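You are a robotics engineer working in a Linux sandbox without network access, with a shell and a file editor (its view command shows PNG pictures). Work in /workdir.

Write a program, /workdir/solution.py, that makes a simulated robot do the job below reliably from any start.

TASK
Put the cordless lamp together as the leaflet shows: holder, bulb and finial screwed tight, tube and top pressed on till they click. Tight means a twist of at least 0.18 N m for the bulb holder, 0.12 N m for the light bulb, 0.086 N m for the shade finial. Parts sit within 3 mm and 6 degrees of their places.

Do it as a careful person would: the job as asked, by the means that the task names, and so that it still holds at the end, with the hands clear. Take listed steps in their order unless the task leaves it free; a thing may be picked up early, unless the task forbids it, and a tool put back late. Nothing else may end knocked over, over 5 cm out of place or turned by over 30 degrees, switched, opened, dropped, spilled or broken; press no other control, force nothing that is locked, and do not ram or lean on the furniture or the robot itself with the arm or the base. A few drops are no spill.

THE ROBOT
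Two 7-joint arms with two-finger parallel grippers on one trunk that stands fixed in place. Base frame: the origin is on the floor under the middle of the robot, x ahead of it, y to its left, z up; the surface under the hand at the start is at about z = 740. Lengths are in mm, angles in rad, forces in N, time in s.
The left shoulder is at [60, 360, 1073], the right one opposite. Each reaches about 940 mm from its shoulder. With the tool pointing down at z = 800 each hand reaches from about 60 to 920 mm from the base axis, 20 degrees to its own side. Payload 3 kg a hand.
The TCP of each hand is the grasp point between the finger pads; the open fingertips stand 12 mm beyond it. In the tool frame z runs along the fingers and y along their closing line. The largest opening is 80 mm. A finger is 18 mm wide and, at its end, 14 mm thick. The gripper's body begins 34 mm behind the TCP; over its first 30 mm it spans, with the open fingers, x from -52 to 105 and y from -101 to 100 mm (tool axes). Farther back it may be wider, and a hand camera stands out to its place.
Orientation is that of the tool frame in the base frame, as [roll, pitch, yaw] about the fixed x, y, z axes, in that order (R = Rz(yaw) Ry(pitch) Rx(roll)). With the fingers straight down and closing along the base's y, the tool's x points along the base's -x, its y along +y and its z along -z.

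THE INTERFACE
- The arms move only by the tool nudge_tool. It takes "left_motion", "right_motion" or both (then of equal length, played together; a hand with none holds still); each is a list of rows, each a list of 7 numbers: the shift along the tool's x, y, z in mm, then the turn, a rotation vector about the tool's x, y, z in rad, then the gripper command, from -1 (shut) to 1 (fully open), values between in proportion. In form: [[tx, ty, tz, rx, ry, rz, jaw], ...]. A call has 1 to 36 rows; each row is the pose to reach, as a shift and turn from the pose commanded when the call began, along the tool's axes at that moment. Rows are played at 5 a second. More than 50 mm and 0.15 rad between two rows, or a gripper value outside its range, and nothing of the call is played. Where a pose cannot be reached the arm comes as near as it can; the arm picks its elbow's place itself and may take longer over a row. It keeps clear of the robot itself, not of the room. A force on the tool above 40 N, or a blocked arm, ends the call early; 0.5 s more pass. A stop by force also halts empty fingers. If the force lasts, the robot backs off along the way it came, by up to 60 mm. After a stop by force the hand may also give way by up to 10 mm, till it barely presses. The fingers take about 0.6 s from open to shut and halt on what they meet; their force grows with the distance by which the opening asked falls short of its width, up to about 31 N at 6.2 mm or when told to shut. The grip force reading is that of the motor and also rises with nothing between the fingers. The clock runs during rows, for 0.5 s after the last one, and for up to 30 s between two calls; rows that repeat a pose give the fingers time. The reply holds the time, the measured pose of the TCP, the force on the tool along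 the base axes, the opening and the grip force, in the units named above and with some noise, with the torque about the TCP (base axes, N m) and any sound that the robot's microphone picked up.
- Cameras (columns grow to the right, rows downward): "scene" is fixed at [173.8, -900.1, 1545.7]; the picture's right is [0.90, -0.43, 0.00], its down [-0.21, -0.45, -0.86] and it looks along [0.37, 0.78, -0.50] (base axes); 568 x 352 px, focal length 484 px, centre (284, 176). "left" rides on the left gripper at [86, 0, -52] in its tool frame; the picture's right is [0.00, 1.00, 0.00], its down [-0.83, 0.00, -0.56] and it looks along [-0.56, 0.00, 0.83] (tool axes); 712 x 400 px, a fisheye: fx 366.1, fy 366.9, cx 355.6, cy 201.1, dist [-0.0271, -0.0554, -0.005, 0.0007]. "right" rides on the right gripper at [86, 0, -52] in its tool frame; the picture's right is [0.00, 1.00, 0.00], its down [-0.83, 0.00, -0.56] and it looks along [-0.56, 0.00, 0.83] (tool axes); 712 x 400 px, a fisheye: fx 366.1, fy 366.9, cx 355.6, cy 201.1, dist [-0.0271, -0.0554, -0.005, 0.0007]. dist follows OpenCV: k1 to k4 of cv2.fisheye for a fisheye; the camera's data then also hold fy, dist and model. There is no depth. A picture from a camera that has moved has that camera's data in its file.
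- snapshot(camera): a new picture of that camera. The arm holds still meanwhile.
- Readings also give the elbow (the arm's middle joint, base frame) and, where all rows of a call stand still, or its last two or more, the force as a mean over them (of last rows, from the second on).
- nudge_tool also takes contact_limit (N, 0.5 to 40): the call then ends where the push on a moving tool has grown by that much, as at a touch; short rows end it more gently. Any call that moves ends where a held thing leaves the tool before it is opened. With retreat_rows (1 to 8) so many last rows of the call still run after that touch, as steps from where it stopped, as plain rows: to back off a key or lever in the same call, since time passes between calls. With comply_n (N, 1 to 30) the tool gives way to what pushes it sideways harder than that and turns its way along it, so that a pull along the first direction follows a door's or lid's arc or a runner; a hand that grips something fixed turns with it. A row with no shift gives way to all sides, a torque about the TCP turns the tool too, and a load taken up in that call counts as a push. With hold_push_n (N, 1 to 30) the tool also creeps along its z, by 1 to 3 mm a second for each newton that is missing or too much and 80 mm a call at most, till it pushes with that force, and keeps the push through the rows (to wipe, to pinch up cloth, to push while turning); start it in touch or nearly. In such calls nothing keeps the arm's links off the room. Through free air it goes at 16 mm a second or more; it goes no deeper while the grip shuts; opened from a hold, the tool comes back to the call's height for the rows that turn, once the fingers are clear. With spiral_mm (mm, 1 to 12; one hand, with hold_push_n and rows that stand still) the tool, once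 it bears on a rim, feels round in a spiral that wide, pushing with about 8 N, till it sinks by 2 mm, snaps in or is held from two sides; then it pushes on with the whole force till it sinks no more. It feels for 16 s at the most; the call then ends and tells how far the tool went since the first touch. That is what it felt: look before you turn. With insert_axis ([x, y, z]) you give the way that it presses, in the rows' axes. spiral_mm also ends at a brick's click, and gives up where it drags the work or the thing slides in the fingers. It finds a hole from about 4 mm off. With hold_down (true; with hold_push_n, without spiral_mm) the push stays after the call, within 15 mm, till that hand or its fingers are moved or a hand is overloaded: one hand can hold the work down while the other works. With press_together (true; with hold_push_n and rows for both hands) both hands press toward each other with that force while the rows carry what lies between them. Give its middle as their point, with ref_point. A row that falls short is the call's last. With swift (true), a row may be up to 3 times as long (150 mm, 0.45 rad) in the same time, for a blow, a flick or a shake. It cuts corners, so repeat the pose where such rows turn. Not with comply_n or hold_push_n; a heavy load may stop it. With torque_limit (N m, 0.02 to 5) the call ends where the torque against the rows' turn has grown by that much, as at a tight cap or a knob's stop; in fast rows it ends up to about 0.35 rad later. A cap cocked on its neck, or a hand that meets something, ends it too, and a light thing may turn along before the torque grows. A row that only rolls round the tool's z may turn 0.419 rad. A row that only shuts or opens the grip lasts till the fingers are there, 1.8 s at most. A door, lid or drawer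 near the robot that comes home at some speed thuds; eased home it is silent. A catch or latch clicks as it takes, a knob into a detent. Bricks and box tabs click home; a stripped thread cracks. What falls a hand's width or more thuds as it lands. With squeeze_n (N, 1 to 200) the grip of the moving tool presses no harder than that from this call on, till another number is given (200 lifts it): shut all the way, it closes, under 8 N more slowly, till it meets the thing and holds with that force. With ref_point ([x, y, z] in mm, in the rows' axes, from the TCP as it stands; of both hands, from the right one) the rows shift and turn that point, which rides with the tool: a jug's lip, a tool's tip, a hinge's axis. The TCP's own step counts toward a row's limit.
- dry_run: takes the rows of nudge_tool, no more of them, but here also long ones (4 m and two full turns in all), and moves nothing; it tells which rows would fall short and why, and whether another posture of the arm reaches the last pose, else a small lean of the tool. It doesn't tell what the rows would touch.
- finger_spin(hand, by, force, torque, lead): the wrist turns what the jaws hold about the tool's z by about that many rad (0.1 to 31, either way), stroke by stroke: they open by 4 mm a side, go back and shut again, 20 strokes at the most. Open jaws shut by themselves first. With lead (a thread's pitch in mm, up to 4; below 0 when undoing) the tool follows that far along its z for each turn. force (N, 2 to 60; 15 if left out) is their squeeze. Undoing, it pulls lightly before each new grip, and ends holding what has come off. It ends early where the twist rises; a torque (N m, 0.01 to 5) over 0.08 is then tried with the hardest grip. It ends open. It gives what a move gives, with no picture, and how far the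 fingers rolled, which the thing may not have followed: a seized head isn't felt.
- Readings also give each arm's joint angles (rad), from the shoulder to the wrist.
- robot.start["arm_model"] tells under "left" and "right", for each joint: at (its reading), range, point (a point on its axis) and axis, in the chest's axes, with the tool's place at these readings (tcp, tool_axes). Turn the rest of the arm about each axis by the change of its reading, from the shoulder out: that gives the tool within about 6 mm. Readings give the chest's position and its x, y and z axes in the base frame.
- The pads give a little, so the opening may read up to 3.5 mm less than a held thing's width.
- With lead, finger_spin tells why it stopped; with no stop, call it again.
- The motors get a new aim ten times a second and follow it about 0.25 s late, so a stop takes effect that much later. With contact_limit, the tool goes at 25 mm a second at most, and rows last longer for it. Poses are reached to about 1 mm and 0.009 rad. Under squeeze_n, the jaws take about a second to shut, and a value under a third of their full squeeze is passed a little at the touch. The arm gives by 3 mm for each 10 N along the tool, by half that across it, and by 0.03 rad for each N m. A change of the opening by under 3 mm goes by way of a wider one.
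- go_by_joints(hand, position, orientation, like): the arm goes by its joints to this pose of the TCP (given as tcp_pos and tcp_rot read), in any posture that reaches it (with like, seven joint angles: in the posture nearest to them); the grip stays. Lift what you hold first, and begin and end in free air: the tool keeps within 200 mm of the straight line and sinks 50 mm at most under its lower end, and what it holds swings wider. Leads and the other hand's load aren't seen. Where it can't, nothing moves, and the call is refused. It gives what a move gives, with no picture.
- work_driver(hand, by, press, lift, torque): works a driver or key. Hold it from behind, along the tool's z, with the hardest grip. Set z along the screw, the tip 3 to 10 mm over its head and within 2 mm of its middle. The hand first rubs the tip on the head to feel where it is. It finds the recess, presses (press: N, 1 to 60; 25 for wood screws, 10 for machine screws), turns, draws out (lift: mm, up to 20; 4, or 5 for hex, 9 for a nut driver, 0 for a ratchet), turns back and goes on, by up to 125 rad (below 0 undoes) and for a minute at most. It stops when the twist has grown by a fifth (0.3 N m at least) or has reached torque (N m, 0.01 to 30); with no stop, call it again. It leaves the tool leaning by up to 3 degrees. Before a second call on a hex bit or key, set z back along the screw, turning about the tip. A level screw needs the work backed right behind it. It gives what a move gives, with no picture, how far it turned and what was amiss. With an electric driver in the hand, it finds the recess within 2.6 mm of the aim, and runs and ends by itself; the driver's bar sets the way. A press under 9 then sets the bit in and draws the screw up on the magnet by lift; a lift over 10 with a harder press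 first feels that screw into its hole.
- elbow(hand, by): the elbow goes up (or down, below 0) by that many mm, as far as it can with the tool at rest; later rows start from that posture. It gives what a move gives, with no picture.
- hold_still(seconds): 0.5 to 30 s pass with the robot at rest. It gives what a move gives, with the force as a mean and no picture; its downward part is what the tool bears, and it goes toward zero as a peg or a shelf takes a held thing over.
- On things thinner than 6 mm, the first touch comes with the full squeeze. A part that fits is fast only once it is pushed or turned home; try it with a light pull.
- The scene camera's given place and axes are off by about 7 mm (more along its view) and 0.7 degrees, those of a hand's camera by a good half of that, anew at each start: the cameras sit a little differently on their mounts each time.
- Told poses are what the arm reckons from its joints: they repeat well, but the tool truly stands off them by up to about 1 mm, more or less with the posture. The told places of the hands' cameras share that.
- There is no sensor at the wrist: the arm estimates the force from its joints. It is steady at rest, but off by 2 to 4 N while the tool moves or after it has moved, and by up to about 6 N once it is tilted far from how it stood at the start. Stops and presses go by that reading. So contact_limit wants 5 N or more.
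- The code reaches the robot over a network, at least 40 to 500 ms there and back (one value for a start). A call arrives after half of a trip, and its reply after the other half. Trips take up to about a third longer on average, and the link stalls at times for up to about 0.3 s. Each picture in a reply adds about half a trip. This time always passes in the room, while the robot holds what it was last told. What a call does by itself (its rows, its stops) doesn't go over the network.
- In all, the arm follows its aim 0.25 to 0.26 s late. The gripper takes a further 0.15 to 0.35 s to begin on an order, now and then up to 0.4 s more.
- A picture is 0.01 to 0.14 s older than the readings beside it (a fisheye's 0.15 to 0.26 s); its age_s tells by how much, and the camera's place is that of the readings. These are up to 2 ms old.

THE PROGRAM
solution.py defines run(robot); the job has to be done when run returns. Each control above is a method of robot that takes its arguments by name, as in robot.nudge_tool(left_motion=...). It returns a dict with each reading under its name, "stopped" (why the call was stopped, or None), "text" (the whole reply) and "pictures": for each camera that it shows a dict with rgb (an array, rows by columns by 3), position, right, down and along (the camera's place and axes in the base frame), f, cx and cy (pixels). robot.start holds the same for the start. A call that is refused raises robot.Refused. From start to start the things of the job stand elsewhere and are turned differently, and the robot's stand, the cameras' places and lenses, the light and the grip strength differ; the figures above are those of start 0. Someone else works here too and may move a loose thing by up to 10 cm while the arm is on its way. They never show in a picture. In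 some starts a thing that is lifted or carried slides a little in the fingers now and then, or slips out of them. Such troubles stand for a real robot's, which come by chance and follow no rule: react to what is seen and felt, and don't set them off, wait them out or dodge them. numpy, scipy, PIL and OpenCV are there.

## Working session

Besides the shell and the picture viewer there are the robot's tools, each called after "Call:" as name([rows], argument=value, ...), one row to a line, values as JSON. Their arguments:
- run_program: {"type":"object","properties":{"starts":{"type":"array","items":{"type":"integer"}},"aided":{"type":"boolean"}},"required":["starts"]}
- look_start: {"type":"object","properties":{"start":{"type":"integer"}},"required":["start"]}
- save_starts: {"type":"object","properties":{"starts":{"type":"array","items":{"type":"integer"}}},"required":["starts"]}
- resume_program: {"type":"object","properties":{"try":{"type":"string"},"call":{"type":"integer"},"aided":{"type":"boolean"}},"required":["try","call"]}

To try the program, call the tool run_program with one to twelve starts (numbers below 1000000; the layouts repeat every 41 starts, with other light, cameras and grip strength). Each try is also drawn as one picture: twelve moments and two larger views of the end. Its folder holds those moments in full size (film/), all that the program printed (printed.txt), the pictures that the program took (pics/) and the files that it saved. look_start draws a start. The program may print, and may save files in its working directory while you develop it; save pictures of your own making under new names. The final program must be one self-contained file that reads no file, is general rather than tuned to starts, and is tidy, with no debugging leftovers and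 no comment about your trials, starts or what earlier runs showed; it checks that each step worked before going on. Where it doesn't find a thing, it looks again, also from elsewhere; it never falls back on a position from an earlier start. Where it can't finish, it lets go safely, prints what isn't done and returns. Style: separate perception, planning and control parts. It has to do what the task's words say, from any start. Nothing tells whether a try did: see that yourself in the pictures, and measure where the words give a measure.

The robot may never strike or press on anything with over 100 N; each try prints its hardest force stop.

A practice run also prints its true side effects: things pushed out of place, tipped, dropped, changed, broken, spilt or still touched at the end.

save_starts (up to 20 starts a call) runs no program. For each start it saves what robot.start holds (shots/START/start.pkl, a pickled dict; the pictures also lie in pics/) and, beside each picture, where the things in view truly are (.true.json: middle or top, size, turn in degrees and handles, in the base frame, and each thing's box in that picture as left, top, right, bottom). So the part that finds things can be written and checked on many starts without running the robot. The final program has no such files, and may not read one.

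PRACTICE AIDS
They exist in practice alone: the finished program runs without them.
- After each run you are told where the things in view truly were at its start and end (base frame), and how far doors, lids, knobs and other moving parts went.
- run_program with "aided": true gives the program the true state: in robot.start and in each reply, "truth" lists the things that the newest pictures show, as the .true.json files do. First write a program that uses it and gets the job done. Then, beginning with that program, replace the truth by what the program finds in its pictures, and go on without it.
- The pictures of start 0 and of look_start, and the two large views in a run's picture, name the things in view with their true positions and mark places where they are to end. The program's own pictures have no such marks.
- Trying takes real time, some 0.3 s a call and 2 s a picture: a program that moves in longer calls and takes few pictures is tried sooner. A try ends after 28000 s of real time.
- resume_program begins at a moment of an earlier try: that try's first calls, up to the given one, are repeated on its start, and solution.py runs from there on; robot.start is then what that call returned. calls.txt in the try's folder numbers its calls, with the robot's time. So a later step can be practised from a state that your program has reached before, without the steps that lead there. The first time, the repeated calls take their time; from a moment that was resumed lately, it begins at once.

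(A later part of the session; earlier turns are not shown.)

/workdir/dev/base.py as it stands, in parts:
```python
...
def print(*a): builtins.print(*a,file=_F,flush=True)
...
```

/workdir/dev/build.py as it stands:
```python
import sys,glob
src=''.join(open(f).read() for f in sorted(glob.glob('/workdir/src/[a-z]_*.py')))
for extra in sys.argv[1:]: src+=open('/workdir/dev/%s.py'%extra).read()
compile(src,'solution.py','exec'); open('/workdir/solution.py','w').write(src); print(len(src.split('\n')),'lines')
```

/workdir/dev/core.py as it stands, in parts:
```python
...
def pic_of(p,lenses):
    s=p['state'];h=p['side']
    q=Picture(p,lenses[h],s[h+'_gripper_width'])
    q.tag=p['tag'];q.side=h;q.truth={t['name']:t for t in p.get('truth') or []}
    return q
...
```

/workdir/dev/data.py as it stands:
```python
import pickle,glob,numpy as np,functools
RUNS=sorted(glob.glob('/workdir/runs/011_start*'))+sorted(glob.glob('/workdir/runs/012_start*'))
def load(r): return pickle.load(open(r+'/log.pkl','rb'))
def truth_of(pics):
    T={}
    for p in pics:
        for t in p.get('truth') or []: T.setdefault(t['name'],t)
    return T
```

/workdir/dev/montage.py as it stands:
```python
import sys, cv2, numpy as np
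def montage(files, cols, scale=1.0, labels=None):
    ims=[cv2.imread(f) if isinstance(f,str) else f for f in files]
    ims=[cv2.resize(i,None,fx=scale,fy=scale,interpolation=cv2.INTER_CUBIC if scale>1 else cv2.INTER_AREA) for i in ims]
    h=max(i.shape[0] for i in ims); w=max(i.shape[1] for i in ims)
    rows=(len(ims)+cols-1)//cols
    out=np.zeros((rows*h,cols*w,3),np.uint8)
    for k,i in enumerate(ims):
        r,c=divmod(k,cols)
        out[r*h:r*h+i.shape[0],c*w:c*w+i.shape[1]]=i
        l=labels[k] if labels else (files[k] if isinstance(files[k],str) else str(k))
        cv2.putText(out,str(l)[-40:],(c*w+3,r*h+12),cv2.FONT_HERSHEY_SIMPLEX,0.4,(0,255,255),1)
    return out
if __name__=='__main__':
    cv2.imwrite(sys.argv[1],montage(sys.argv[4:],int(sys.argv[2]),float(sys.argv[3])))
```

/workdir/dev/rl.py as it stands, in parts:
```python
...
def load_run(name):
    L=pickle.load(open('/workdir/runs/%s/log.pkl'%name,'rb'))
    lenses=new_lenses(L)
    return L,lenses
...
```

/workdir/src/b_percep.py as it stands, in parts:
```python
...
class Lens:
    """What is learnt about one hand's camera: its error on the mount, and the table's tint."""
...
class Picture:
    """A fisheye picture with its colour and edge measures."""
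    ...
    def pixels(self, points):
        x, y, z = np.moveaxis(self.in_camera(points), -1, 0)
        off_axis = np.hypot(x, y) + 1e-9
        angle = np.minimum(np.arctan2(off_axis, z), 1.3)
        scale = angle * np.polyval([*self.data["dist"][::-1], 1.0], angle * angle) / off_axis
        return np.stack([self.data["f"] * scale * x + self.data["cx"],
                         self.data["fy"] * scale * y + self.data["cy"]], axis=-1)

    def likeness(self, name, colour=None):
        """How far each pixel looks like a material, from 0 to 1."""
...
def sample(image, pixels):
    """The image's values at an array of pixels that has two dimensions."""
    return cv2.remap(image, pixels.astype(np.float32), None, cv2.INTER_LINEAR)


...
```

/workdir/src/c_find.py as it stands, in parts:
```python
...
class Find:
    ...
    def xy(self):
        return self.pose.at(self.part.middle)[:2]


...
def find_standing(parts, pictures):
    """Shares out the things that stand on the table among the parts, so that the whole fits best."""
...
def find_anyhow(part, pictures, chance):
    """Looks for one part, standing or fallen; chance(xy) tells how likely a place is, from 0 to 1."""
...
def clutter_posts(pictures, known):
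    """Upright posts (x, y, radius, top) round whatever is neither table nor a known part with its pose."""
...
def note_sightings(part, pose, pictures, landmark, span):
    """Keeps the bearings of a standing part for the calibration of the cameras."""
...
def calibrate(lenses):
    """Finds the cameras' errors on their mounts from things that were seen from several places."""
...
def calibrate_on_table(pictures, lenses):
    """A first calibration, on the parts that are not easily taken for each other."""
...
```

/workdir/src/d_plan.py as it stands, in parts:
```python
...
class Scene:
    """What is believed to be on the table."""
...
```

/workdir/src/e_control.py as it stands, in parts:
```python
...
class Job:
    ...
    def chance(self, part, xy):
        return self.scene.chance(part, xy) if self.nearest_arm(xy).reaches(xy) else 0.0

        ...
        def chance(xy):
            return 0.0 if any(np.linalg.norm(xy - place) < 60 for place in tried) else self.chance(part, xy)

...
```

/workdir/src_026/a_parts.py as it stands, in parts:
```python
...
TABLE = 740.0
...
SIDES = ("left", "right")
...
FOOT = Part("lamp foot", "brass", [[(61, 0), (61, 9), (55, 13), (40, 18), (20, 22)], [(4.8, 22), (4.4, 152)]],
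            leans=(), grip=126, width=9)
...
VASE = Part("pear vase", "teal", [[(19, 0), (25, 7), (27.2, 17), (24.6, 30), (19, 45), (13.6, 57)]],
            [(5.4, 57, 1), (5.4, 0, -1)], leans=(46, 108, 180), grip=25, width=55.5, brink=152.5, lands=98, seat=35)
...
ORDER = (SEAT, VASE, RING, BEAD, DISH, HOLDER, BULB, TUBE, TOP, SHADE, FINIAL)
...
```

View /workdir/runs/028_start26/film.png

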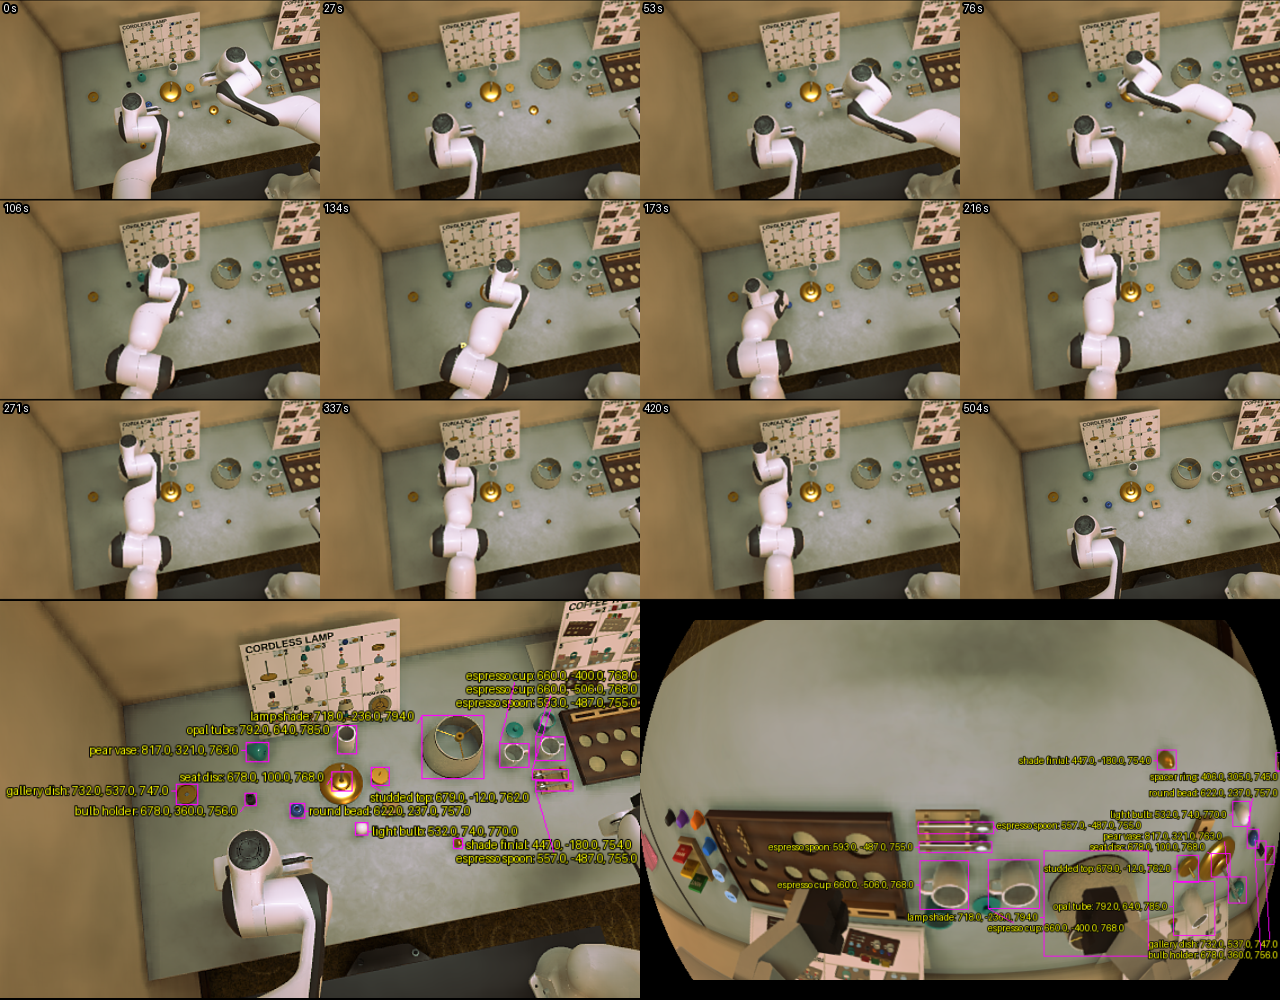

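```bash
cd /workdir; ls runs/028_start26; head -c 9000 runs/028_start26/calls.txt; ls runs/028_start26/pics | grep png | tr '\n' ' '
```

```text
calls.txt
film
film.png
pics
printed.txt
solution.py
1 1.0 s nudge_tool
2 3.3 s go_by_joints
3 4.5 s nudge_tool
4 6.3 s nudge_tool
5 6.4 s snapshot
6 9.4 s nudge_tool
7 9.5 s snapshot
8 10.6 s nudge_tool
9 12.3 s go_by_joints
10 16.7 s nudge_tool
11 16.8 s snapshot
12 20.1 s nudge_tool
13 20.1 s snapshot
14 21.2 s nudge_tool
15 22.6 s go_by_joints
16 23.8 s nudge_tool
17 23.9 s snapshot
18 25.0 s nudge_tool
19 26.6 s go_by_joints
20 27.8 s nudge_tool
21 28.8 s nudge_tool
22 30.5 s go_by_joints
23 31.7 s nudge_tool
24 31.8 s snapshot
25 34.9 s nudge_tool
26 35.0 s snapshot
27 39.7 s nudge_tool
28 39.8 s snapshot
29 42.9 s nudge_tool
30 43.0 s snapshot
31 45.5 s nudge_tool
32 45.6 s snapshot
33 53.4 s dry_run
34 55.7 s nudge_tool
35 55.8 s snapshot
36 58.5 s nudge_tool
37 58.6 s snapshot
38 61.2 s nudge_tool
39 61.3 s snapshot
40 63.9 s nudge_tool
41 64.0 s snapshot
42 65.3 s nudge_tool
43 65.4 s snapshot
44 67.0 s nudge_tool
45 68.4 s nudge_tool
46 70.2 s nudge_tool
47 70.3 s snapshot
48 73.5 s nudge_tool
49 73.5 s snapshot
50 74.8 s nudge_tool
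51 75.8 s nudge_tool
52 78.4 s nudge_tool
53 84.8 s nudge_tool
54 86.0 s nudge_tool
55 87.6 s nudge_tool
56 88.9 s nudge_tool
57 91.5 s nudge_tool
58 91.6 s snapshot
59 95.7 s nudge_tool
60 95.8 s snapshot
61 98.8 s nudge_tool
62 101.9 s go_by_joints
63 103.1 s nudge_tool
64 103.2 s dry_run
65 106.5 s nudge_tool
66 106.6 s snapshot
67 109.2 s nudge_tool
68 109.3 s snapshot
69 112.0 s nudge_tool
70 112.1 s snapshot
71 114.8 s nudge_tool
72 114.9 s snapshot
73 116.3 s nudge_tool
74 116.4 s snapshot
75 117.5 s nudge_tool
76 120.4 s nudge_tool
77 122.2 s nudge_tool
78 122.2 s snapshot
79 124.6 s nudge_tool
80 125.8 s nudge_tool
81 127.2 s nudge_tool
82 129.8 s nudge_tool
83 129.9 s snapshot
84 134.0 s nudge_tool
85 134.1 s snapshot
86 138.1 s nudge_tool
87 138.2 s snapshot
88 140.9 s nudge_tool
89 141.0 s snapshot
90 143.6 s nudge_tool
91 143.7 s snapshot
92 148.9 s nudge_tool
93 149.0 s snapshot
94 151.7 s nudge_tool
95 151.8 s snapshot
96 154.4 s nudge_tool
97 154.5 s snapshot
98 158.5 s dry_run
99 161.3 s nudge_tool
100 161.4 s snapshot
101 162.7 s nudge_tool
102 162.8 s snapshot
103 164.4 s nudge_tool
104 165.4 s nudge_tool
105 166.4 s nudge_tool
106 167.9 s nudge_tool
107 169.3 s nudge_tool
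108 169.4 s snapshot
109 172.8 s nudge_tool
110 174.7 s nudge_tool
111 178.2 s nudge_tool
112 179.4 s nudge_tool
113 180.7 s nudge_tool
114 182.9 s nudge_tool
115 184.2 s nudge_tool
116 186.0 s dry_run
117 189.6 s nudge_tool
118 189.7 s snapshot
119 191.0 s nudge_tool
120 192.7 s dry_run
121 192.8 s dry_run
122 194.2 s nudge_tool
123 195.1 s go_by_joints
124 196.5 s nudge_tool
125 196.6 s snapshot
126 197.8 s nudge_tool
127 197.9 s snapshot
128 199.1 s nudge_tool
129 200.1 s nudge_tool
130 201.1 s nudge_tool
131 202.2 s nudge_tool
132 203.2 s nudge_tool
133 205.2 s nudge_tool
134 206.0 s nudge_tool
135 207.0 s nudge_tool
136 207.9 s go_by_joints
137 210.7 s nudge_tool
138 210.8 s snapshot
139 213.5 s nudge_tool
140 213.6 s snapshot
141 216.3 s nudge_tool
142 216.4 s snapshot
143 219.9 s dry_run
144 221.5 s nudge_tool
145 221.6 s snapshot
146 222.9 s nudge_tool
147 223.0 s snapshot
148 224.1 s nudge_tool
149 225.1 s nudge_tool
150 227.2 s nudge_tool
151 228.3 s nudge_tool
152 229.4 s nudge_tool
153 231.6 s nudge_tool
154 232.4 s nudge_tool
155 236.7 s nudge_tool
156 236.8 s snapshot
157 239.5 s nudge_tool
158 239.6 s snapshot
159 242.2 s nudge_tool
160 242.3 s snapshot
161 245.6 s dry_run
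162 250.3 s nudge_tool
163 252.1 s nudge_tool
164 252.2 s snapshot
165 253.5 s nudge_tool
166 253.6 s snapshot
167 254.7 s nudge_tool
168 255.6 s nudge_tool
169 256.6 s nudge_tool
170 257.7 s nudge_tool
171 259.5 s nudge_tool
172 260.7 s nudge_tool
173 261.8 s nudge_tool
174 262.8 s go_by_joints
175 265.7 s nudge_tool
176 265.8 s snapshot
177 268.5 s nudge_tool
178 268.6 s snapshot
179 271.3 s nudge_tool
180 271.4 s snapshot
181 274.9 s dry_run
182 279.7 s nudge_tool
183 281.3 s nudge_tool
184 281.4 s snapshot
185 282.8 s nudge_tool
186 282.9 s snapshot
187 284.0 s nudge_tool
188 286.2 s nudge_tool
189 287.4 s nudge_tool
190 288.4 s nudge_tool
191 290.6 s nudge_tool
192 291.4 s nudge_tool
193 294.5 s nudge_tool
194 294.6 s snapshot
195 297.3 s nudge_tool
196 297.4 s snapshot
197 300.1 s nudge_tool
198 300.2 s snapshot
199 303.3 s dry_run
200 308.2 s nudge_tool
201 309.8 s nudge_tool
202 309.9 s snapshot
203 311.2 s nudge_tool
204 311.3 s snapshot
205 312.4 s nudge_tool
206 313.5 s nudge_tool
207 314.5 s nudge_tool
208 315.6 s nudge_tool
209 317.4 s nudge_tool
210 318.2 s nudge_tool
211 319.4 s nudge_tool
212 320.6 s go_by_joints
213 323.7 s nudge_tool
214 323.8 s snapshot
215 326.5 s nudge_tool
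216 326.6 s snapshot
217 329.2 s nudge_tool
218 329.3 s snapshot
219 332.7 s dry_run
220 334.3 s nudge_tool
221 334.4 s snapshot
222 335.7 s nudge_tool
223 335.8 s snapshot
224 336.9 s nudge_tool
225 339.4 s nudge_tool
226 340.7 s nudge_tool
227 341.6 s nudge_tool
228 343.8 s nudge_tool
229 344.6 s nudge_tool
230 348.9 s nudge_tool
231 349.0 s snapshot
232 351.6 s nudge_tool
233 351.8 s snapshot
234 354.4 s nudge_tool
235 354.5 s snapshot
236 357.9 s dry_run
237 362.7 s nudge_tool
238 364.3 s nudge_tool
239 364.4 s snapshot
240 365.6 s nudge_tool
241 365.7 s snapshot
242 366.8 s nudge_tool
243 369.4 s nudge_tool
244 370.6 s nudge_tool
245 371.7 s nudge_tool
246 373.9 s nudge_tool
247 374.7 s nudge_tool
248 377.9 s nudge_tool
249 378.0 s snapshot
250 380.8 s nudge_tool
251 380.9 s snapshot
252 383.5 s nudge_tool
253 383.6 s snapshot
254 387.0 s dry_run
255 391.8 s nudge_tool
256 393.4 s nudge_tool
257 393.5 s snapshot
258 394.8 s nudge_tool
259 394.9 s snapshot
260 396.0 s nudge_tool
261 397.0 s nudge_tool
262 398.0 s nudge_tool
263 399.1 s nudge_tool
264 400.1 s nudge_tool
265 402.1 s nudge_tool
266 402.9 s nudge_tool
267 403.9 s nudge_tool
268 405.0 s go_by_joints
269 407.8 s nudge_tool
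270 407.9 s snapshot
271 410.6 s nudge_tool
272 410.7 s snapshot
273 413.4 s nudge_tool
274 413.5 s snapshot
275 417.1 s dry_run
276 418.6 s nudge_tool
277 418.8 s snapshot
278 420.0 s nudge_tool
279 420.1 s snapshot
280 421.2 s nudge_tool
281 423.4 s nudge_tool
282 424.5 s nudge_tool
283 425.6 s nudge_tool
284 427.7 s nudge_tool
285 428.5 s nudge_tool
286 432.8 s nudge_tool
287 432.9 s snapshot
288 435.6 s nudge_tool
289 435.7 s snapshot
290 438.3 s nudge_tool
291 438.4 s snapshot
292 441.8 s dry_run
293 446.6 s nudge_tool
294 448.2 s nudge_tool
295 448.3 s snapshot
296 449.6 s nudge_tool
297 449.6 s snapshot
298 450.7 s nudge_tool
299 451.9 s nudge_tool
300 453.0 s nudge_tool
301 455.0 s nudge_tool
302 455.8 s nudge_tool
303 456.8 s nudge_tool
304 458.6 s go_by_joints
305 462.3 s nudge_tool
306 462.4 s snapshot
307 465.1 s nudge_tool
308 465.2 s snapshot
309 467.9 s nudge_tool
310 468.0 s snapshot
311 471.1 s dry_run
312 475.9 s nudge_tool
313 477.3 s nudge_tool
314 477.4 s snapshot
315 478.6 s nudge_tool
316 478.7 s snapshot
317 479.8 s nudge_tool
318 480.8 s nudge_tool
319 481.8 s nudge_tool
320 482.9 s nudge_tool
321 484.6 s nudge_tool
322 485.4 s nudge_tool
323 486.5 s nudge_tool
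324 487.4 s go_by_joints
325 490.2 s nudge_tool
326 490.3 s snapshot
327 493.0 s nudge_tool
328 493.1 s snapshot
329 495.8 s nudge_tool
330 495.9 s snapshot
331 498.3 s nudge_tool
332 499.2 s nudge_tool
333 502.2 s go_by_joints
334 503.4 s nudge_tool
335 504.2 s nudge_tool
000_left.png 000_right.png 000_scene.png 006_left.png 008_left.png 013_left.png 016_left.png 020_left.png 029_right.png 031_right.png 034_right.png 036_right.png 039_right.png 043_right.png 046_right.png 048_right.png 051_right.png 053_right.png 058_right.png 060_right.png 072_right.png 074_right.png 082_left.png 084_left.png 086_left.png 089_left.png 091_left.png 096_left.png 102_left.png 105_left.png 107_left.png 109_left.png 112_left.png 114_left.png 117_left.png 119_left.png 123_left.png 125_left.png 131_left.png 143_left.png 151_left.png 153_left.png 165_left.png 167_left.png 170_left.png 173_left.png 175_left.png 185_left.png 187_left.png 190_left.png 194_left.png 196_left.png 207_left.png 209_left.png 212_left.png 216_left.png 218_left.png 227_left.png 229_left.png 231_left.png 236_left.png 238_left.png 249_left.png 251_left.png 253_left.png 256_left.png 258_left.png 267_left.png 269_left.png 271_left.png 276_left.png 278_left.png 287_left.png 289_left.png 291_left.png 295_left.png 297_left.png 309_left.png 311_left.png 313_left.png 316_left.png 319_left.png 327_left.png 329_left.png 331_left.png 336_left.png 338_left.png 347_left.png 349_left.png 351_left.png 356_left.png 358_left.png 368_left.png 370_left.png 372_left.png 
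```

```bash
cd /workdir; python3 - <<'EOF'
import cv2,numpy as np
names=['089','091','096','102','107','112','117','119','123','125','131','143','151','153','173','175']
ims=[]
for n in names:
    im=cv2.imread('runs/028_start26/pics/%s_left.png'%n); im=cv2.resize(im,(445,250),interpolation=cv2.INTER_AREA); cv2.putText(im,n,(5,15),0,0.5,(0,0,255),1); ims.append(im)
cv2.imwrite('view/a.png',np.vstack([np.hstack(ims[i:i+4]) for i in range(0,16,4)]))
EOF
python3 dev/build.py hooks
```

```text
1873 lines
```

View /workdir/view/a.png

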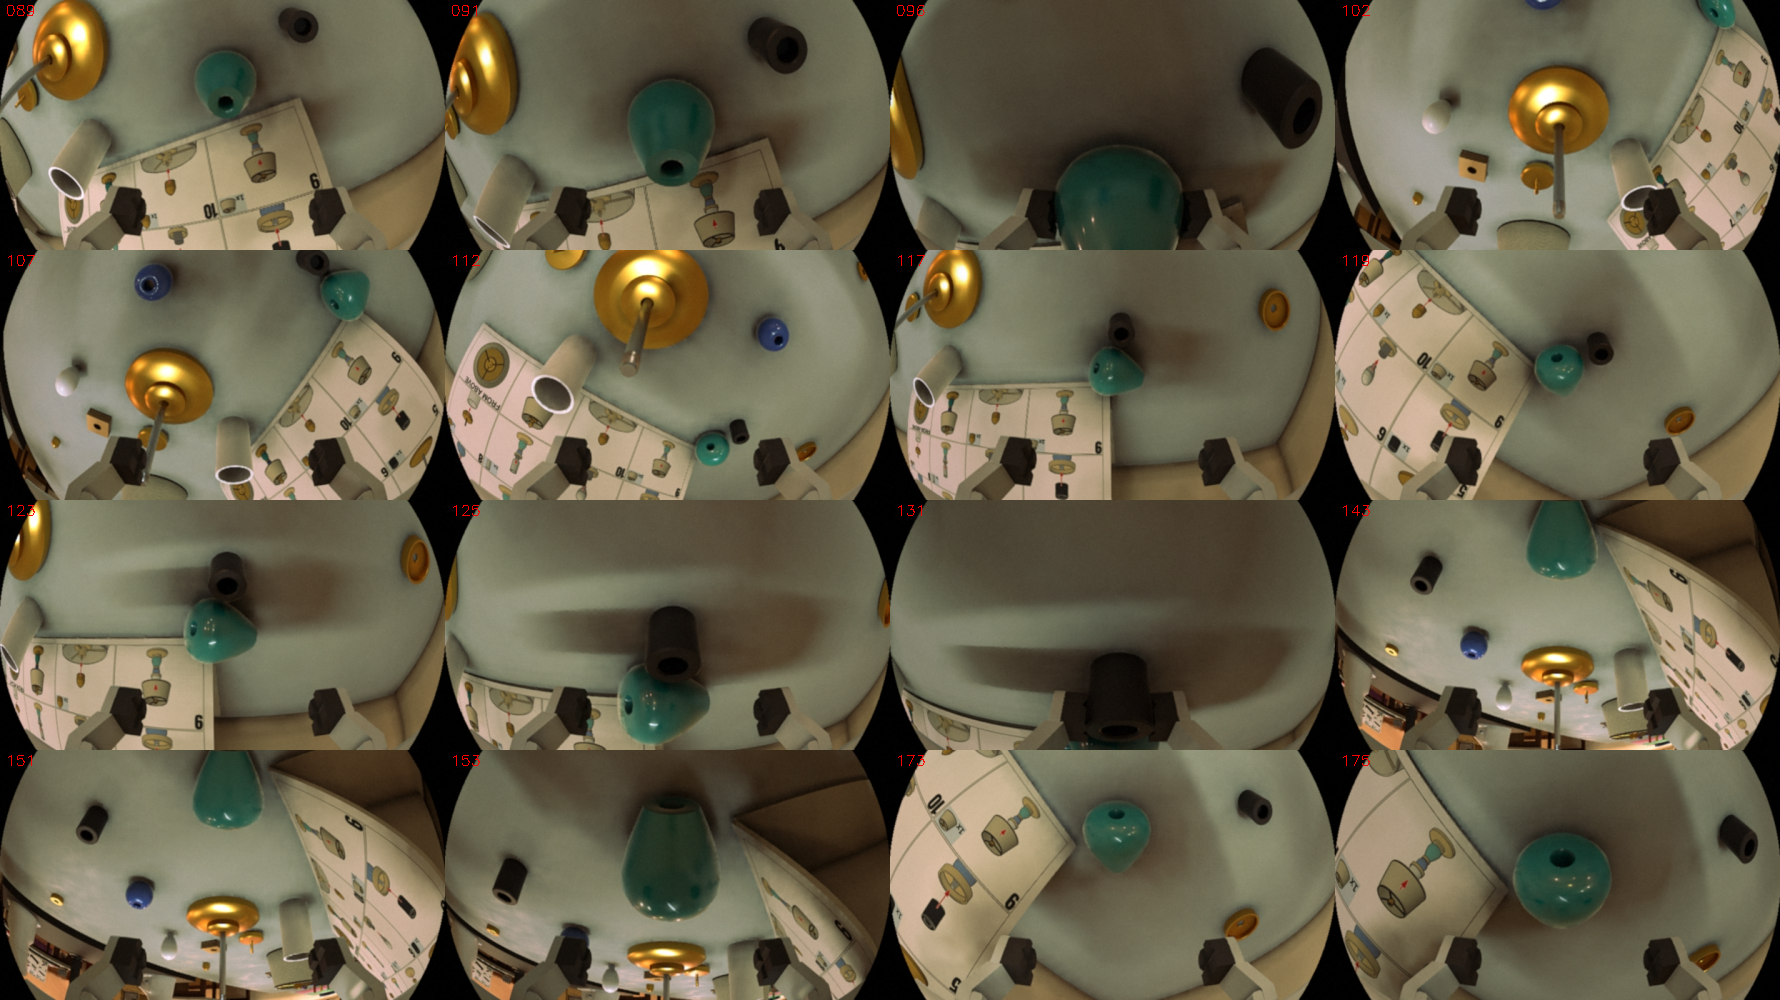

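Call:
save_starts(starts=[26])

```text
shots/26: start.pkl, pics/000_scene.true.json, pics/000_right.true.json, pics/000_left.true.json
```

```bash
cd /workdir; cat dev/core.py dev/rl.py; cat runs/028_start26/pics/173_left.json; cat dev/sim.py | head -80
```

```text
import sys,glob
sys.path.insert(0,'/workdir/dev')
from data import *
from montage import montage
for _f in sorted(glob.glob('/workdir/src/[a-z]_*.py')): exec(compile(open(_f).read(),_f,'exec'))
np.set_printoptions(precision=2,suppress=True,linewidth=170)
PARTS={p.name:p for p in (FOOT,)+ORDER}
def pic_of(p,lenses):
    s=p['state'];h=p['side']
    q=Picture(p,lenses[h],s[h+'_gripper_width'])
    q.tag=p['tag'];q.side=h;q.truth={t['name']:t for t in p.get('truth') or []}
    return q
def overlay(tr,size=360,gamma=0.75,traces=None):
    pic=tr.picture; lo,hi=tr.pixels.min(0),tr.pixels.max(0); c=(lo+hi)/2; half=max(hi-lo)/2*1.15+6; k=size/(2*half)
    M=np.array([[k,0,size/2-k*c[0]],[0,k,size/2-k*c[1]]])
    im=cv2.warpAffine((255*(pic.data['rgb'][...,::-1]/255.)**gamma).astype('u1'),M,(size,size),flags=cv2.INTER_CUBIC)
    for t in traces or [tr]:
        for p,o in zip(t.pixels,t.outer):
            cv2.circle(im,tuple(np.rint((M[:,:2]@p+M[:,2])*8).astype(int)),8,(255,0,255) if o else (255,255,0),-1,cv2.LINE_AA,3)
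    return im
def on_table(xy): return lambda v: standing(np.array(xy[:2])+v)
def new_lenses(L):
    return {p['side']:Lens(p,np.array(p['state'][p['side']+'_tcp_pos']),Rotation.from_euler('xyz',p['state'][p['side']+'_tcp_rot']).as_matrix()) for p in L if p['tag']=='start' and p['side']!='scene'}
def lenses_for(r,L):
    M=pickle.load(open('/workdir/dev/mounts.pkl','rb'))[r]; out=new_lenses(L)
    for s in SIDES: out[s].mount,out[s].tint=M[s]
    return out
"""helpers for logs of whole runs"""
from core import *
def load_run(name):
    L=pickle.load(open('/workdir/runs/%s/log.pkl'%name,'rb'))
    lenses=new_lenses(L)
    return L,lenses
def with_mount(p,lenses):
    q=pic_of(p,lenses)
    if 'mount' in p:
        import copy; q.lens=copy.copy(q.lens); q.lens.mount=p['mount']
    q.call=p['call']
    return q
def calibrated(name):
    L,lenses=load_run(name)
    if not any('mount' in p for p in L):
        pics=[pic_of(p,lenses) for p in L if p['tag']=='survey'][:10]
        calibrate_on_table(pics,list(lenses.values()))
        for f in find_standing((FOOT,*ORDER),pics): note_sightings(f.part,f.pose,pics,f.part,6)
        calibrate(list(lenses.values()))
    else:
        for p in L:
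            if p['tag']=='survey' and lenses[p['side']].tint is None: pic_of(p,lenses)
    return L,lenses
def by_call(L,lenses,*calls):
    return [with_mount(p,lenses) for p in L if p['call'] in calls and p['side']!='scene']
{"position": [768.4, 245.2, 946.8], "right": [-0.8399, 0.5428, 0.0001], "down": [0.4485, 0.6941, 0.563], "along": [0.3055, 0.473, -0.8264], "f": 366.1, "cx": 355.6, "cy": 201.1, "fy": 366.9, "dist": [-0.0271, -0.0554, -0.005, 0.0007], "model": "fisheye", "age_s": 0.243}from t21 import *
import sys
LAY=pickle.load(open('layouts.pkl','rb'))
REL={p:np.array([np.array(T[p.name]['centre'][:2])-T['lamp foot']['centre'][:2] for T in LAY.values()]) for p in ORDER}
def base_scene(s):
    sc=scene(s); sc.clutter=sc.clutter[sc.clutter[:,0]>410]; return sc
def free(sc,p,xy,g=23):
    if xy[0]<385 or min(np.linalg.norm(xy-l.shoulder[:2]) for l in limbs)>880: return False
    po=np.vstack([sc.clutter,*(posts_of(*t) for t in sc.things((p,)))])
    return (np.linalg.norm(po[:,:2]-xy,axis=1)-po[:,2]-p.radius).min()>g
def random_scene(seed):
    rs=np.random.RandomState(seed); sc=base_scene(rs.randint(12)); sc.loose={}
    for p in (SHADE,)+tuple(q for q in ORDER if q is not SHADE):
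        while True:
            xy=sc.lamp+REL[p][rs.randint(20)]+rs.randn(2)*18
            if free(sc,p,xy): sc.loose[p]=standing(xy); break
    return sc
def real_scene(k):
    T=LAY[k]; f=np.array(T['lamp foot']['centre'][:2])
    s=k if k<12 else min(range(12),key=lambda s:abs(S[s][0][0]-f[0])*3+abs(S[s][0][1]-f[1]))
    sc=base_scene(s); d=f-sc.lamp; sc.clutter=sc.clutter+[*d,0,0]; sc.lamp=f
    sc.loose={p:standing(T[p.name]['centre']) for p in ORDER}
    return sc
def play(sc,rs=None):
    t0=time.time(); out=[]; worst=0; n=0
    fp=PL.foot_place(sc)
    if fp is not None: sc.lamp=fp
    moved=None if rs is None else ORDER[rs.randint(11)]
    for part in ORDER:
        if part is moved:
            for _ in range(200):
                a=rs.rand()*6.28; xy=sc.loose[part].base[:2]+rs.uniform(50,100)*np.array([np.cos(a),np.sin(a)])
                if free(sc,part,xy,15): sc.loose[part]=standing(xy); break
        for k in range(7):
            o=PL.in_the_way(sc,part)
            pl=(o and PL.shifting_plans(sc,o)) or PL.plans(sc,part)
            if not pl: out.append('NOPLAN %s %s'%(part.name,sc.loose[part].base[:2]-sc.lamp)); worst=99; break
            p=pl[0]; worst=max(worst,p.cost)
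            if p.cost>6 or p.spot is not None: out.append(('[%s] '%part.name.split()[-1] if o else '')+show(p)+gap(sc,p))
            if p.spot is None: break
            n+=1; sc.loose[p.hold.part]=standing(p.spot)
        else: out.append('LOOP'); worst=99
        del sc.loose[part]; sc.count+=1
    return worst,n,time.time()-t0,out
if __name__=='__main__':
    a,b=map(int,sys.argv[1:3])
    for k in range(a,b):
        sc=real_scene(k) if k<20 else random_scene(k)
        lamp=sc.lamp.round()
        w,n,t,out=play(sc,None if k<20 else np.random.RandomState(k))
        print(k,lamp,'worst %.0f shifts %d %.0fs'%(w,n,t),' | '.join(out) if (k<20 or w>12) else '',flush=True)
```

```bash
cd /workdir/dev; cat > raw.py <<'EOF'
"""helpers for runs without hooks"""
from core import *
import json
def raw_pics(run):
    out=[]
    for f in sorted(glob.glob('/workdir/runs/%s/pics/*.png'%run)):
        n,side=f.split('/')[-1][:-4].split('_')
        if side=='scene': continue
        d=json.load(open(f[:-4]+'.json')); d['rgb']=cv2.imread(f)[...,::-1].copy(); out.append((int(n),side,d))
    return out
def stock(run,start):
    st=pickle.load(open('/workdir/shots/%d/start.pkl'%start,'rb'))
    lenses={s:Lens(st['pictures'][s],np.array(st[s+'_tcp_pos']),Rotation.from_euler('xyz',st[s+'_tcp_rot']).as_matrix()) for s in SIDES}
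    R=[r for r in raw_pics(run) if r[0]>0]
    pics=[Picture(d,lenses[s],79.9) for n,s,d in R[:10]]
    calibrate_on_table(pics,list(lenses.values()))
    found={f.part:f.pose for f in find_standing((FOOT,*ORDER),pics)}
    for p,pose in found.items(): note_sightings(p,pose,pics,p,6)
    calibrate(list(lenses.values()))
    sc=Scene(); sc.clutter=clutter_posts(pics,found.items()); sc.lamp=found.pop(FOOT).base[:2]; sc.loose=found
    return sc,lenses,{n:Picture(d,lenses[s],79.9) for n,s,d in R},pics
def top_view(pics,x0,x1,y0,y1,k=3,z=0):
    X,Y=np.meshgrid(np.arange(x1,x0,-1/k),np.arange(y1,y0,-1/k),indexing='ij')
    P=np.dstack([X,Y,np.full(X.shape,TABLE+z)]); acc=[]
    for p in pics:
        px=p.pixels(P); im=sample(p.data['rgb'],px).astype('f'); im[sample(p.usable,px)==0]=np.nan; acc.append(im)
    return np.nan_to_num(np.nanmedian(acc,axis=0)).astype('u1')[...,::-1].copy(), (lambda xy:(int((y1-xy[1])*k),int((x1-xy[0])*k)))
EOF
cat > t42.py <<'EOF'
from raw import *
sc,lenses,P,pics=stock('028_start26',26)
im,px=top_view(pics,700,1000,150,450)
for x,y,r,t in sc.clutter:
    cv2.circle(im,px((x,y)),int(r*3),(0,0,255),1); cv2.putText(im,'%d'%(t-TABLE),np.add(px((x,y)),(-9,3)).tolist(),0,0.3,(255,255,0),1)
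cv2.circle(im,px((817,321)),27*3,(0,255,0),1)
f=find_anyhow(VASE,[P[112],P[114],P[117]],lambda xy: sc.chance(VASE,xy)); print(f.xy,np.degrees([f.pose.lean,f.pose.heading]),f.score)
f=find_anyhow(VASE,[P[165],P[167],P[170]],lambda xy: 1.0); print(f.xy,np.degrees([f.pose.lean,f.pose.heading]),f.score)
for n in (143,151,153,173,175,194,196,216,218,236,238,256,258,276,278):
    q=P[n]; print(n,q.tcp,np.degrees([np.arctan2(-q.tool_axes[0,1],q.tool_axes[1,1]),np.arctan2(q.tool_axes[2,0],-q.tool_axes[2,2])]))
pickle.dump((sc.clutter,sc.lamp,{p.name:v.base for p,v in sc.loose.items()}),open('s26.pkl','wb'))
cv2.imwrite('/workdir/view/a.png',im)
EOF
python3 t42.py 2>&1 | grep -v Warn; cat ../shots/26/pics/*.true.json | grep -o '"name": "leaflet"[^}]*'
```

```text
[814.21 318.36] [108.64  58.25] 0.7417002259022129
[815.13 317.65] [108.96  56.88] 0.6634944617771112
143 [815.52 319.22 893.43] [-121.8   -19.91]
151 [815.29 319.47 895.12] [-121.76  -19.91]
153 [816.4  318.18 824.5 ] [-121.75  -19.9 ]
173 [815.36 317.94 894.37] [57.12  0.02]
175 [814.39 317.92 824.98] [57.1   0.02]
194 [815.37 318.75 894.64] [-121.4   -19.98]
196 [817.45 317.18 824.71] [-121.42  -19.96]
216 [815.33 317.22 894.22] [-123.12    0.25]
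218 [815.89 318.44 825.12] [-123.14    0.12]
236 [816.24 318.55 894.83] [-122.59  -19.97]
238 [819.31 321.01 824.61] [-122.55  -19.96]
256 [815.09 317.93 894.64] [ 56.34 -11.69]
258 [813.98 316.91 824.72] [ 56.34 -11.68]
276 [814.98 316.72 893.87] [-123.4    12.14]
278 [814.68 317.6  824.37] [-123.39   12.14]
```

View /workdir/view/a.png

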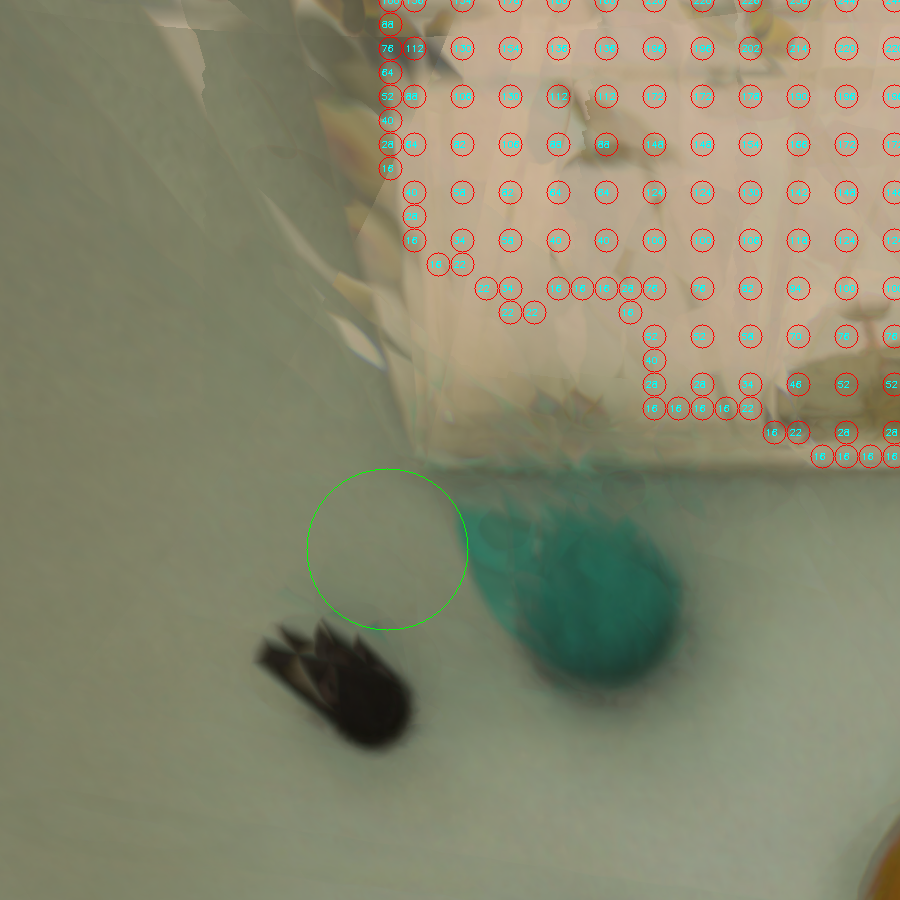

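```bash
cd /workdir; cat > solution.py <<'EOF'
def run(robot):
    print(robot.start["text"])
EOF
cd dev; cat > t43.py <<'EOF'
from raw import *
sc,lenses,P,pics=stock('028_start26',26)
tiles=[]
for p in pics:
    im,px=top_view([p],700,1000,150,450,k=1.2)
    X,Y=np.meshgrid(np.arange(1000,700,-1/1.2),np.arange(450,150,-1/1.2),indexing='ij'); q=p.pixels(np.dstack([X,Y,np.full(X.shape,TABLE)]))
    t=sample(cv2.medianBlur((p.likeness('table')>0.4).astype('u1'),5)*p.usable,q)
    im[t>0]=im[t>0]*[1,0.5,0.5]+[0,0,0]; tiles.append(im)
cv2.imwrite('/workdir/view/a.png',np.vstack([np.hstack(tiles[:5]),np.hstack(tiles[5:])]))
EOF
python3 t43.py 2>&1 | grep -v Warn
```

```text
  return np.nan_to_num(np.nanmedian(acc,axis=0)).astype('u1')[...,::-1].copy(), (lambda xy:(int((y1-xy[1])*k),int((x1-xy[0])*k)))
```

Call:
resume_program(try="028_start26", call=119, aided=true)

```text
start 26: the program ran to its end; ended at 191 s after 0 calls; force stops 1, the hardest at 40 N; side effects: none; picture: runs/030_start26/film.png
truly, at the start (base frame, mm): seat disc middle [526.0, -115.0, 747.0], turned 129.0 degrees; pear vase middle [791.0, 247.0, 769.0], turned 101.0 degrees; spacer ring middle [406.0, 305.0, 745.0], turned 87.0 degrees; round bead middle [622.0, 237.0, 757.0], turned -135.0 degrees; gallery dish middle [732.0, 537.0, 747.0], turned -98.0 degrees; lamp shade middle [718.0, -236.0, 794.0], turned 87.0 degrees; bulb holder middle [763.0, 327.0, 756.0], turned 175.0 degrees; light bulb middle [532.0, 74.0, 770.0], turned 83.0 degrees; opal tube middle [792.0, 64.0, 785.0], turned -136.0 degrees; studded top middle [679.0, -12.0, 762.0], turned -12.0 degrees; shade finial middle [447.0, -180.0, 754.0], turned 27.0 degrees; lamp foot middle [678.0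, 100.0, 816.0], turned -90.0 degrees; espresso cup middle [660.0, -400.0, 768.0], turned -90.0 degrees
truly, at the end (base frame, mm): seat disc middle [678.0, 100.0, 768.0], turned 93.0 degrees; pear vase middle [817.0, 321.0, 763.0], turned -168.0 degrees; spacer ring middle [406.0, 305.0, 745.0], turned 87.0 degrees; round bead middle [622.0, 237.0, 757.0], turned -135.0 degrees; gallery dish middle [732.0, 537.0, 747.0], turned -98.0 degrees; lamp shade middle [718.0, -236.0, 794.0], turned 87.0 degrees; bulb holder middle [678.0, 360.0, 756.0], turned 148.0 degrees; light bulb middle [532.0, 74.0, 770.0], turned 83.0 degrees; opal tube middle [792.0, 64.0, 785.0], turned -136.0 degrees; studded top middle [679.0, -12.0, 762.0], turned -12.0 degrees; shade finial middle [447.0, -180.0, 754.0], turned 27.0 degrees; leaflet middle [941.0, 100.0, 873.0], turned -91.0 degrees; lamp foot middle [678.0, 100.0, 816.0], turned -90.0 degrees; espresso spoon middle [557.0, -487.0, 755.0], turned -90.0 degrees; espresso spoon middle [593.0, -487.0, 755.0], turned -90.0 degrees; espresso cup middle [660.0, -506.0, 768.0], turned -90.0 degrees
clock: 191.0
left_tcp_pos: [816.7, 318.8, 831.0]
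left_tcp_rot: [-3.141, 0.347, 1.016]
left_force: [-0.4, 0.2, -0.5]
left_torque: [0.16, 0.06, 0.02]
left_gripper_width: 79.6
left_grasp_force: 0.0
left_joint angles: [-0.169, 1.192, 0.332, 0.815, -0.016, 1.347, -2.135]
left_elbow: [382.0, 388.0, 1117.9]
right_tcp_pos: [359.6, -479.6, 1059.7]
right_tcp_rot: [3.135, -0.005, -3.14]
right_force: [1.0, 2.0, -1.6]
right_torque: [-0.16, 0.21, 0.05]
right_gripper_width: 80.0
right_grasp_force: 0.1
right_joint angles: [-0.379, -0.712, -0.002, 2.749, 0.002, 1.114, -0.384]
right_elbow: [-74.0, -307.0, 1365.9]
left joints allow a turn about the tool's z of: [1.571, -4.363]
chest position: [-0.0, -0.1, 1072.9]
chest axes: [[1.0, 0.0, 0.0001], [0.0, 1.0, 0.0], [-0.0001, 0.0, 1.0]]
stops so far: 1, the hardest at 40 N
stopped in row 3 (left hand): the force on the tool passed its limit at 40 N (the readings are from after the stop); the commanded pose is now the measured one
```

View /workdir/view/a.png

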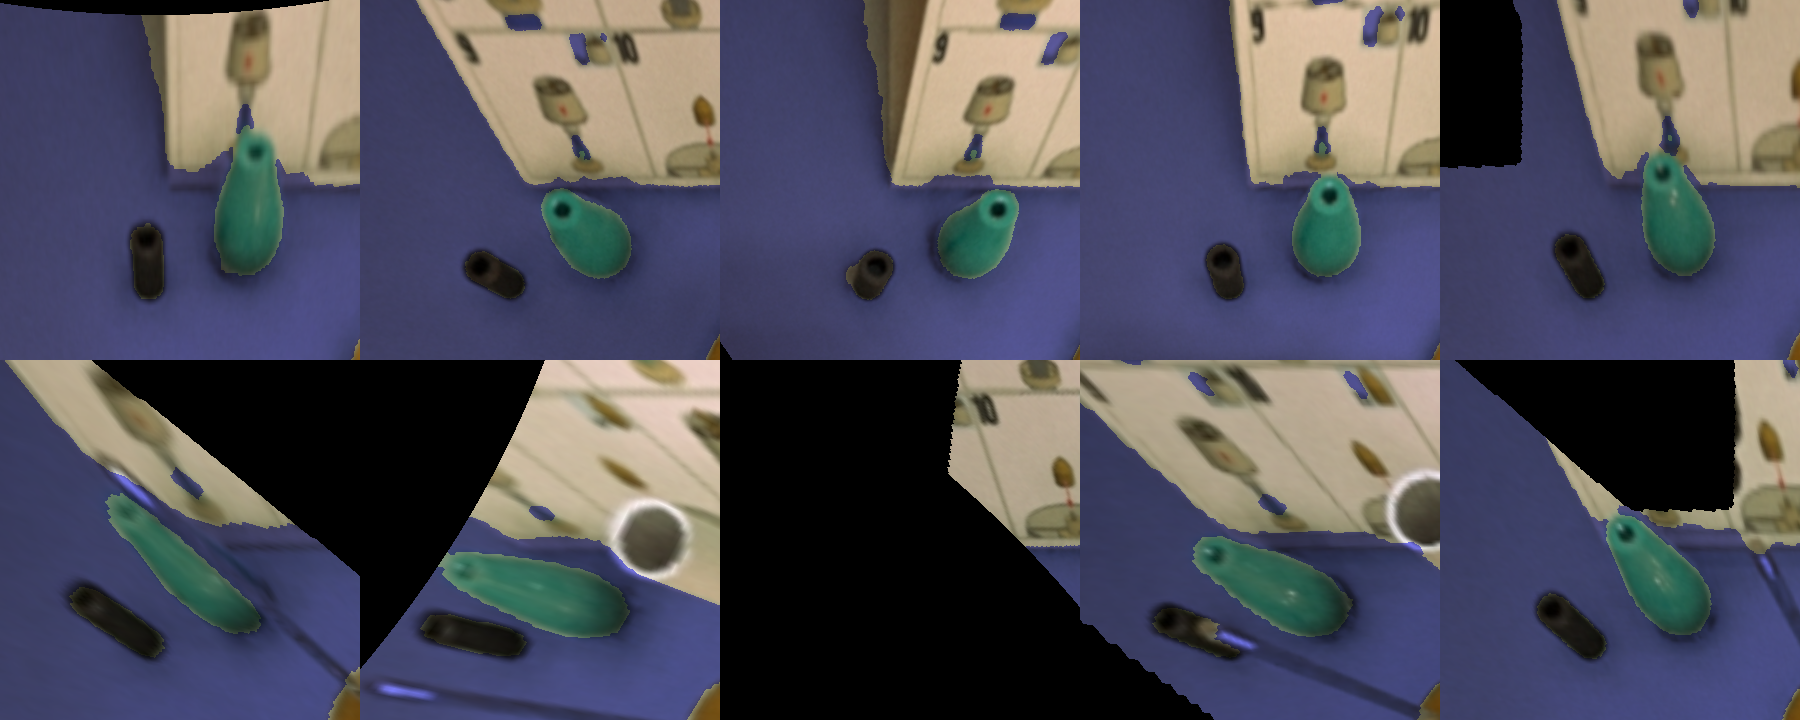

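```bash
cd /workdir; python3 dev/build.py; cd dev; cat > t44.py <<'EOF'
"""caches the survey of every logged run, for work on the clutter map"""
from rl import *
import os
os.makedirs('surv',exist_ok=True)
for d in sorted(glob.glob('/workdir/runs/02[3467]_*'))[int(sys.argv[1])::2]:
    name=d.split('/')[-1]
    L,lenses=load_run(name)
    S=[p for p in L if p['tag']=='survey'][:10]
    pics=[pic_of(p,lenses) for p in S]
    calibrate_on_table(pics,list(lenses.values()))
    found={f.part:f.pose for f in find_standing((FOOT,*ORDER),pics)}
    for p,pose in found.items(): note_sightings(p,pose,pics,p,6)
    calibrate(list(lenses.values()))
    T={}
    for p in L:
        for t in p.get('truth') or []: T.setdefault(t['name'],t)
    pickle.dump(dict(start=[p for p in L if p['tag']=='start'],S=S,mounts={s:(l.mount,l.tint) for s,l in lenses.items()},found={p.name:v.base for p,v in found.items()},T=T),open('surv/%s.pkl'%name,'wb'))
    print(name,len(found),T['leaflet']['centre'],T['leaflet']['yaw'],flush=True)
EOF
(python3 t44.py 0 > s1.txt 2>&1 & python3 t44.py 1 > s2.txt 2>&1; wait); cat s1.txt s2.txt | sort | tr '\n' ';'
```

```text
1806 lines
023_start12 12 [987.0, 100.0, 873.0] -90.0;023_start13 12 [937.0, -50.0, 873.0] -90.0;023_start14 12 [929.0, 149.0, 873.0] -91.0;023_start15 12 [937.0, 50.0, 873.0] -90.0;023_start16 12 [881.0, 54.0, 873.0] -90.0;023_start17 12 [965.0, 165.0, 873.0] -90.0;023_start18 12 [937.0, 50.0, 873.0] -90.0;023_start19 12 [975.0, 43.0, 873.0] -89.0;024_start41 12 [1037.0, 150.0, 873.0] -90.0;024_start42 12 [1030.0, 16.0, 873.0] -91.0;024_start43 12 [984.0, 105.0, 873.0] -91.0;024_start44 12 [924.0, 20.0, 873.0] -91.0;024_start45 12 [937.0, -50.0, 873.0] -90.0;024_start46 12 [987.0, 100.0, 873.0] -90.0;024_start47 12 [937.0, 50.0, 873.0] -90.0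;024_start48 12 [923.0, 54.0, 873.0] -88.0;024_start49 12 [915.0, 172.0, 873.0] -93.0;024_start50 12 [987.0, -50.0, 873.0] -90.0;024_start51 12 [937.0, 50.0, 873.0] -90.0;024_start52 12 [987.0, 150.0, 873.0] -90.0;026_start42 12 [1030.0, 16.0, 873.0] -91.0;026_start45 12 [937.0, -50.0, 873.0] -90.0;026_start53 12 [987.0, 100.0, 873.0] -90.0;026_start54 12 [937.0, -50.0, 873.0] -90.0;026_start55 12 [929.0, 149.0, 873.0] -91.0;026_start56 12 [937.0, 50.0, 873.0] -90.0;026_start57 12 [881.0, 54.0, 873.0] -90.0;026_start58 12 [965.0, 165.0, 873.0] -90.0;026_start59 12 [937.0, 50.0, 873.0] -90.0;026_start60 12 [975.0, 43.0, 873.0] -89.0;027_start57 12 [881.0, 54.0, 873.0] -90.0;027_start82 12 [1037.0, 150.0, 873.0] -90.0;027_start83 12 [1030.0, 16.0, 873.0] -91.0;027_start84 12 [984.0, 105.0, 873.0] -91.0;027_start85 12 [924.0, 19.0, 873.0] -91.0;027_start86 12 [937.0, -50.0, 873.0] -90.0;027_start87 12 [987.0, 100.0, 873.0] -90.0;027_start88 12 [937.0, 50.0, 873.0] -90.0;027_start89 12 [923.0, 54.0, 873.0] -88.0;027_start90 12 [915.0, 172.0, 873.0] -93.0;027_start91 12 [987.0, -50.0, 873.0] -90.0;027_start92 12 [937.0, 50.0, 873.0] -90.0;
```

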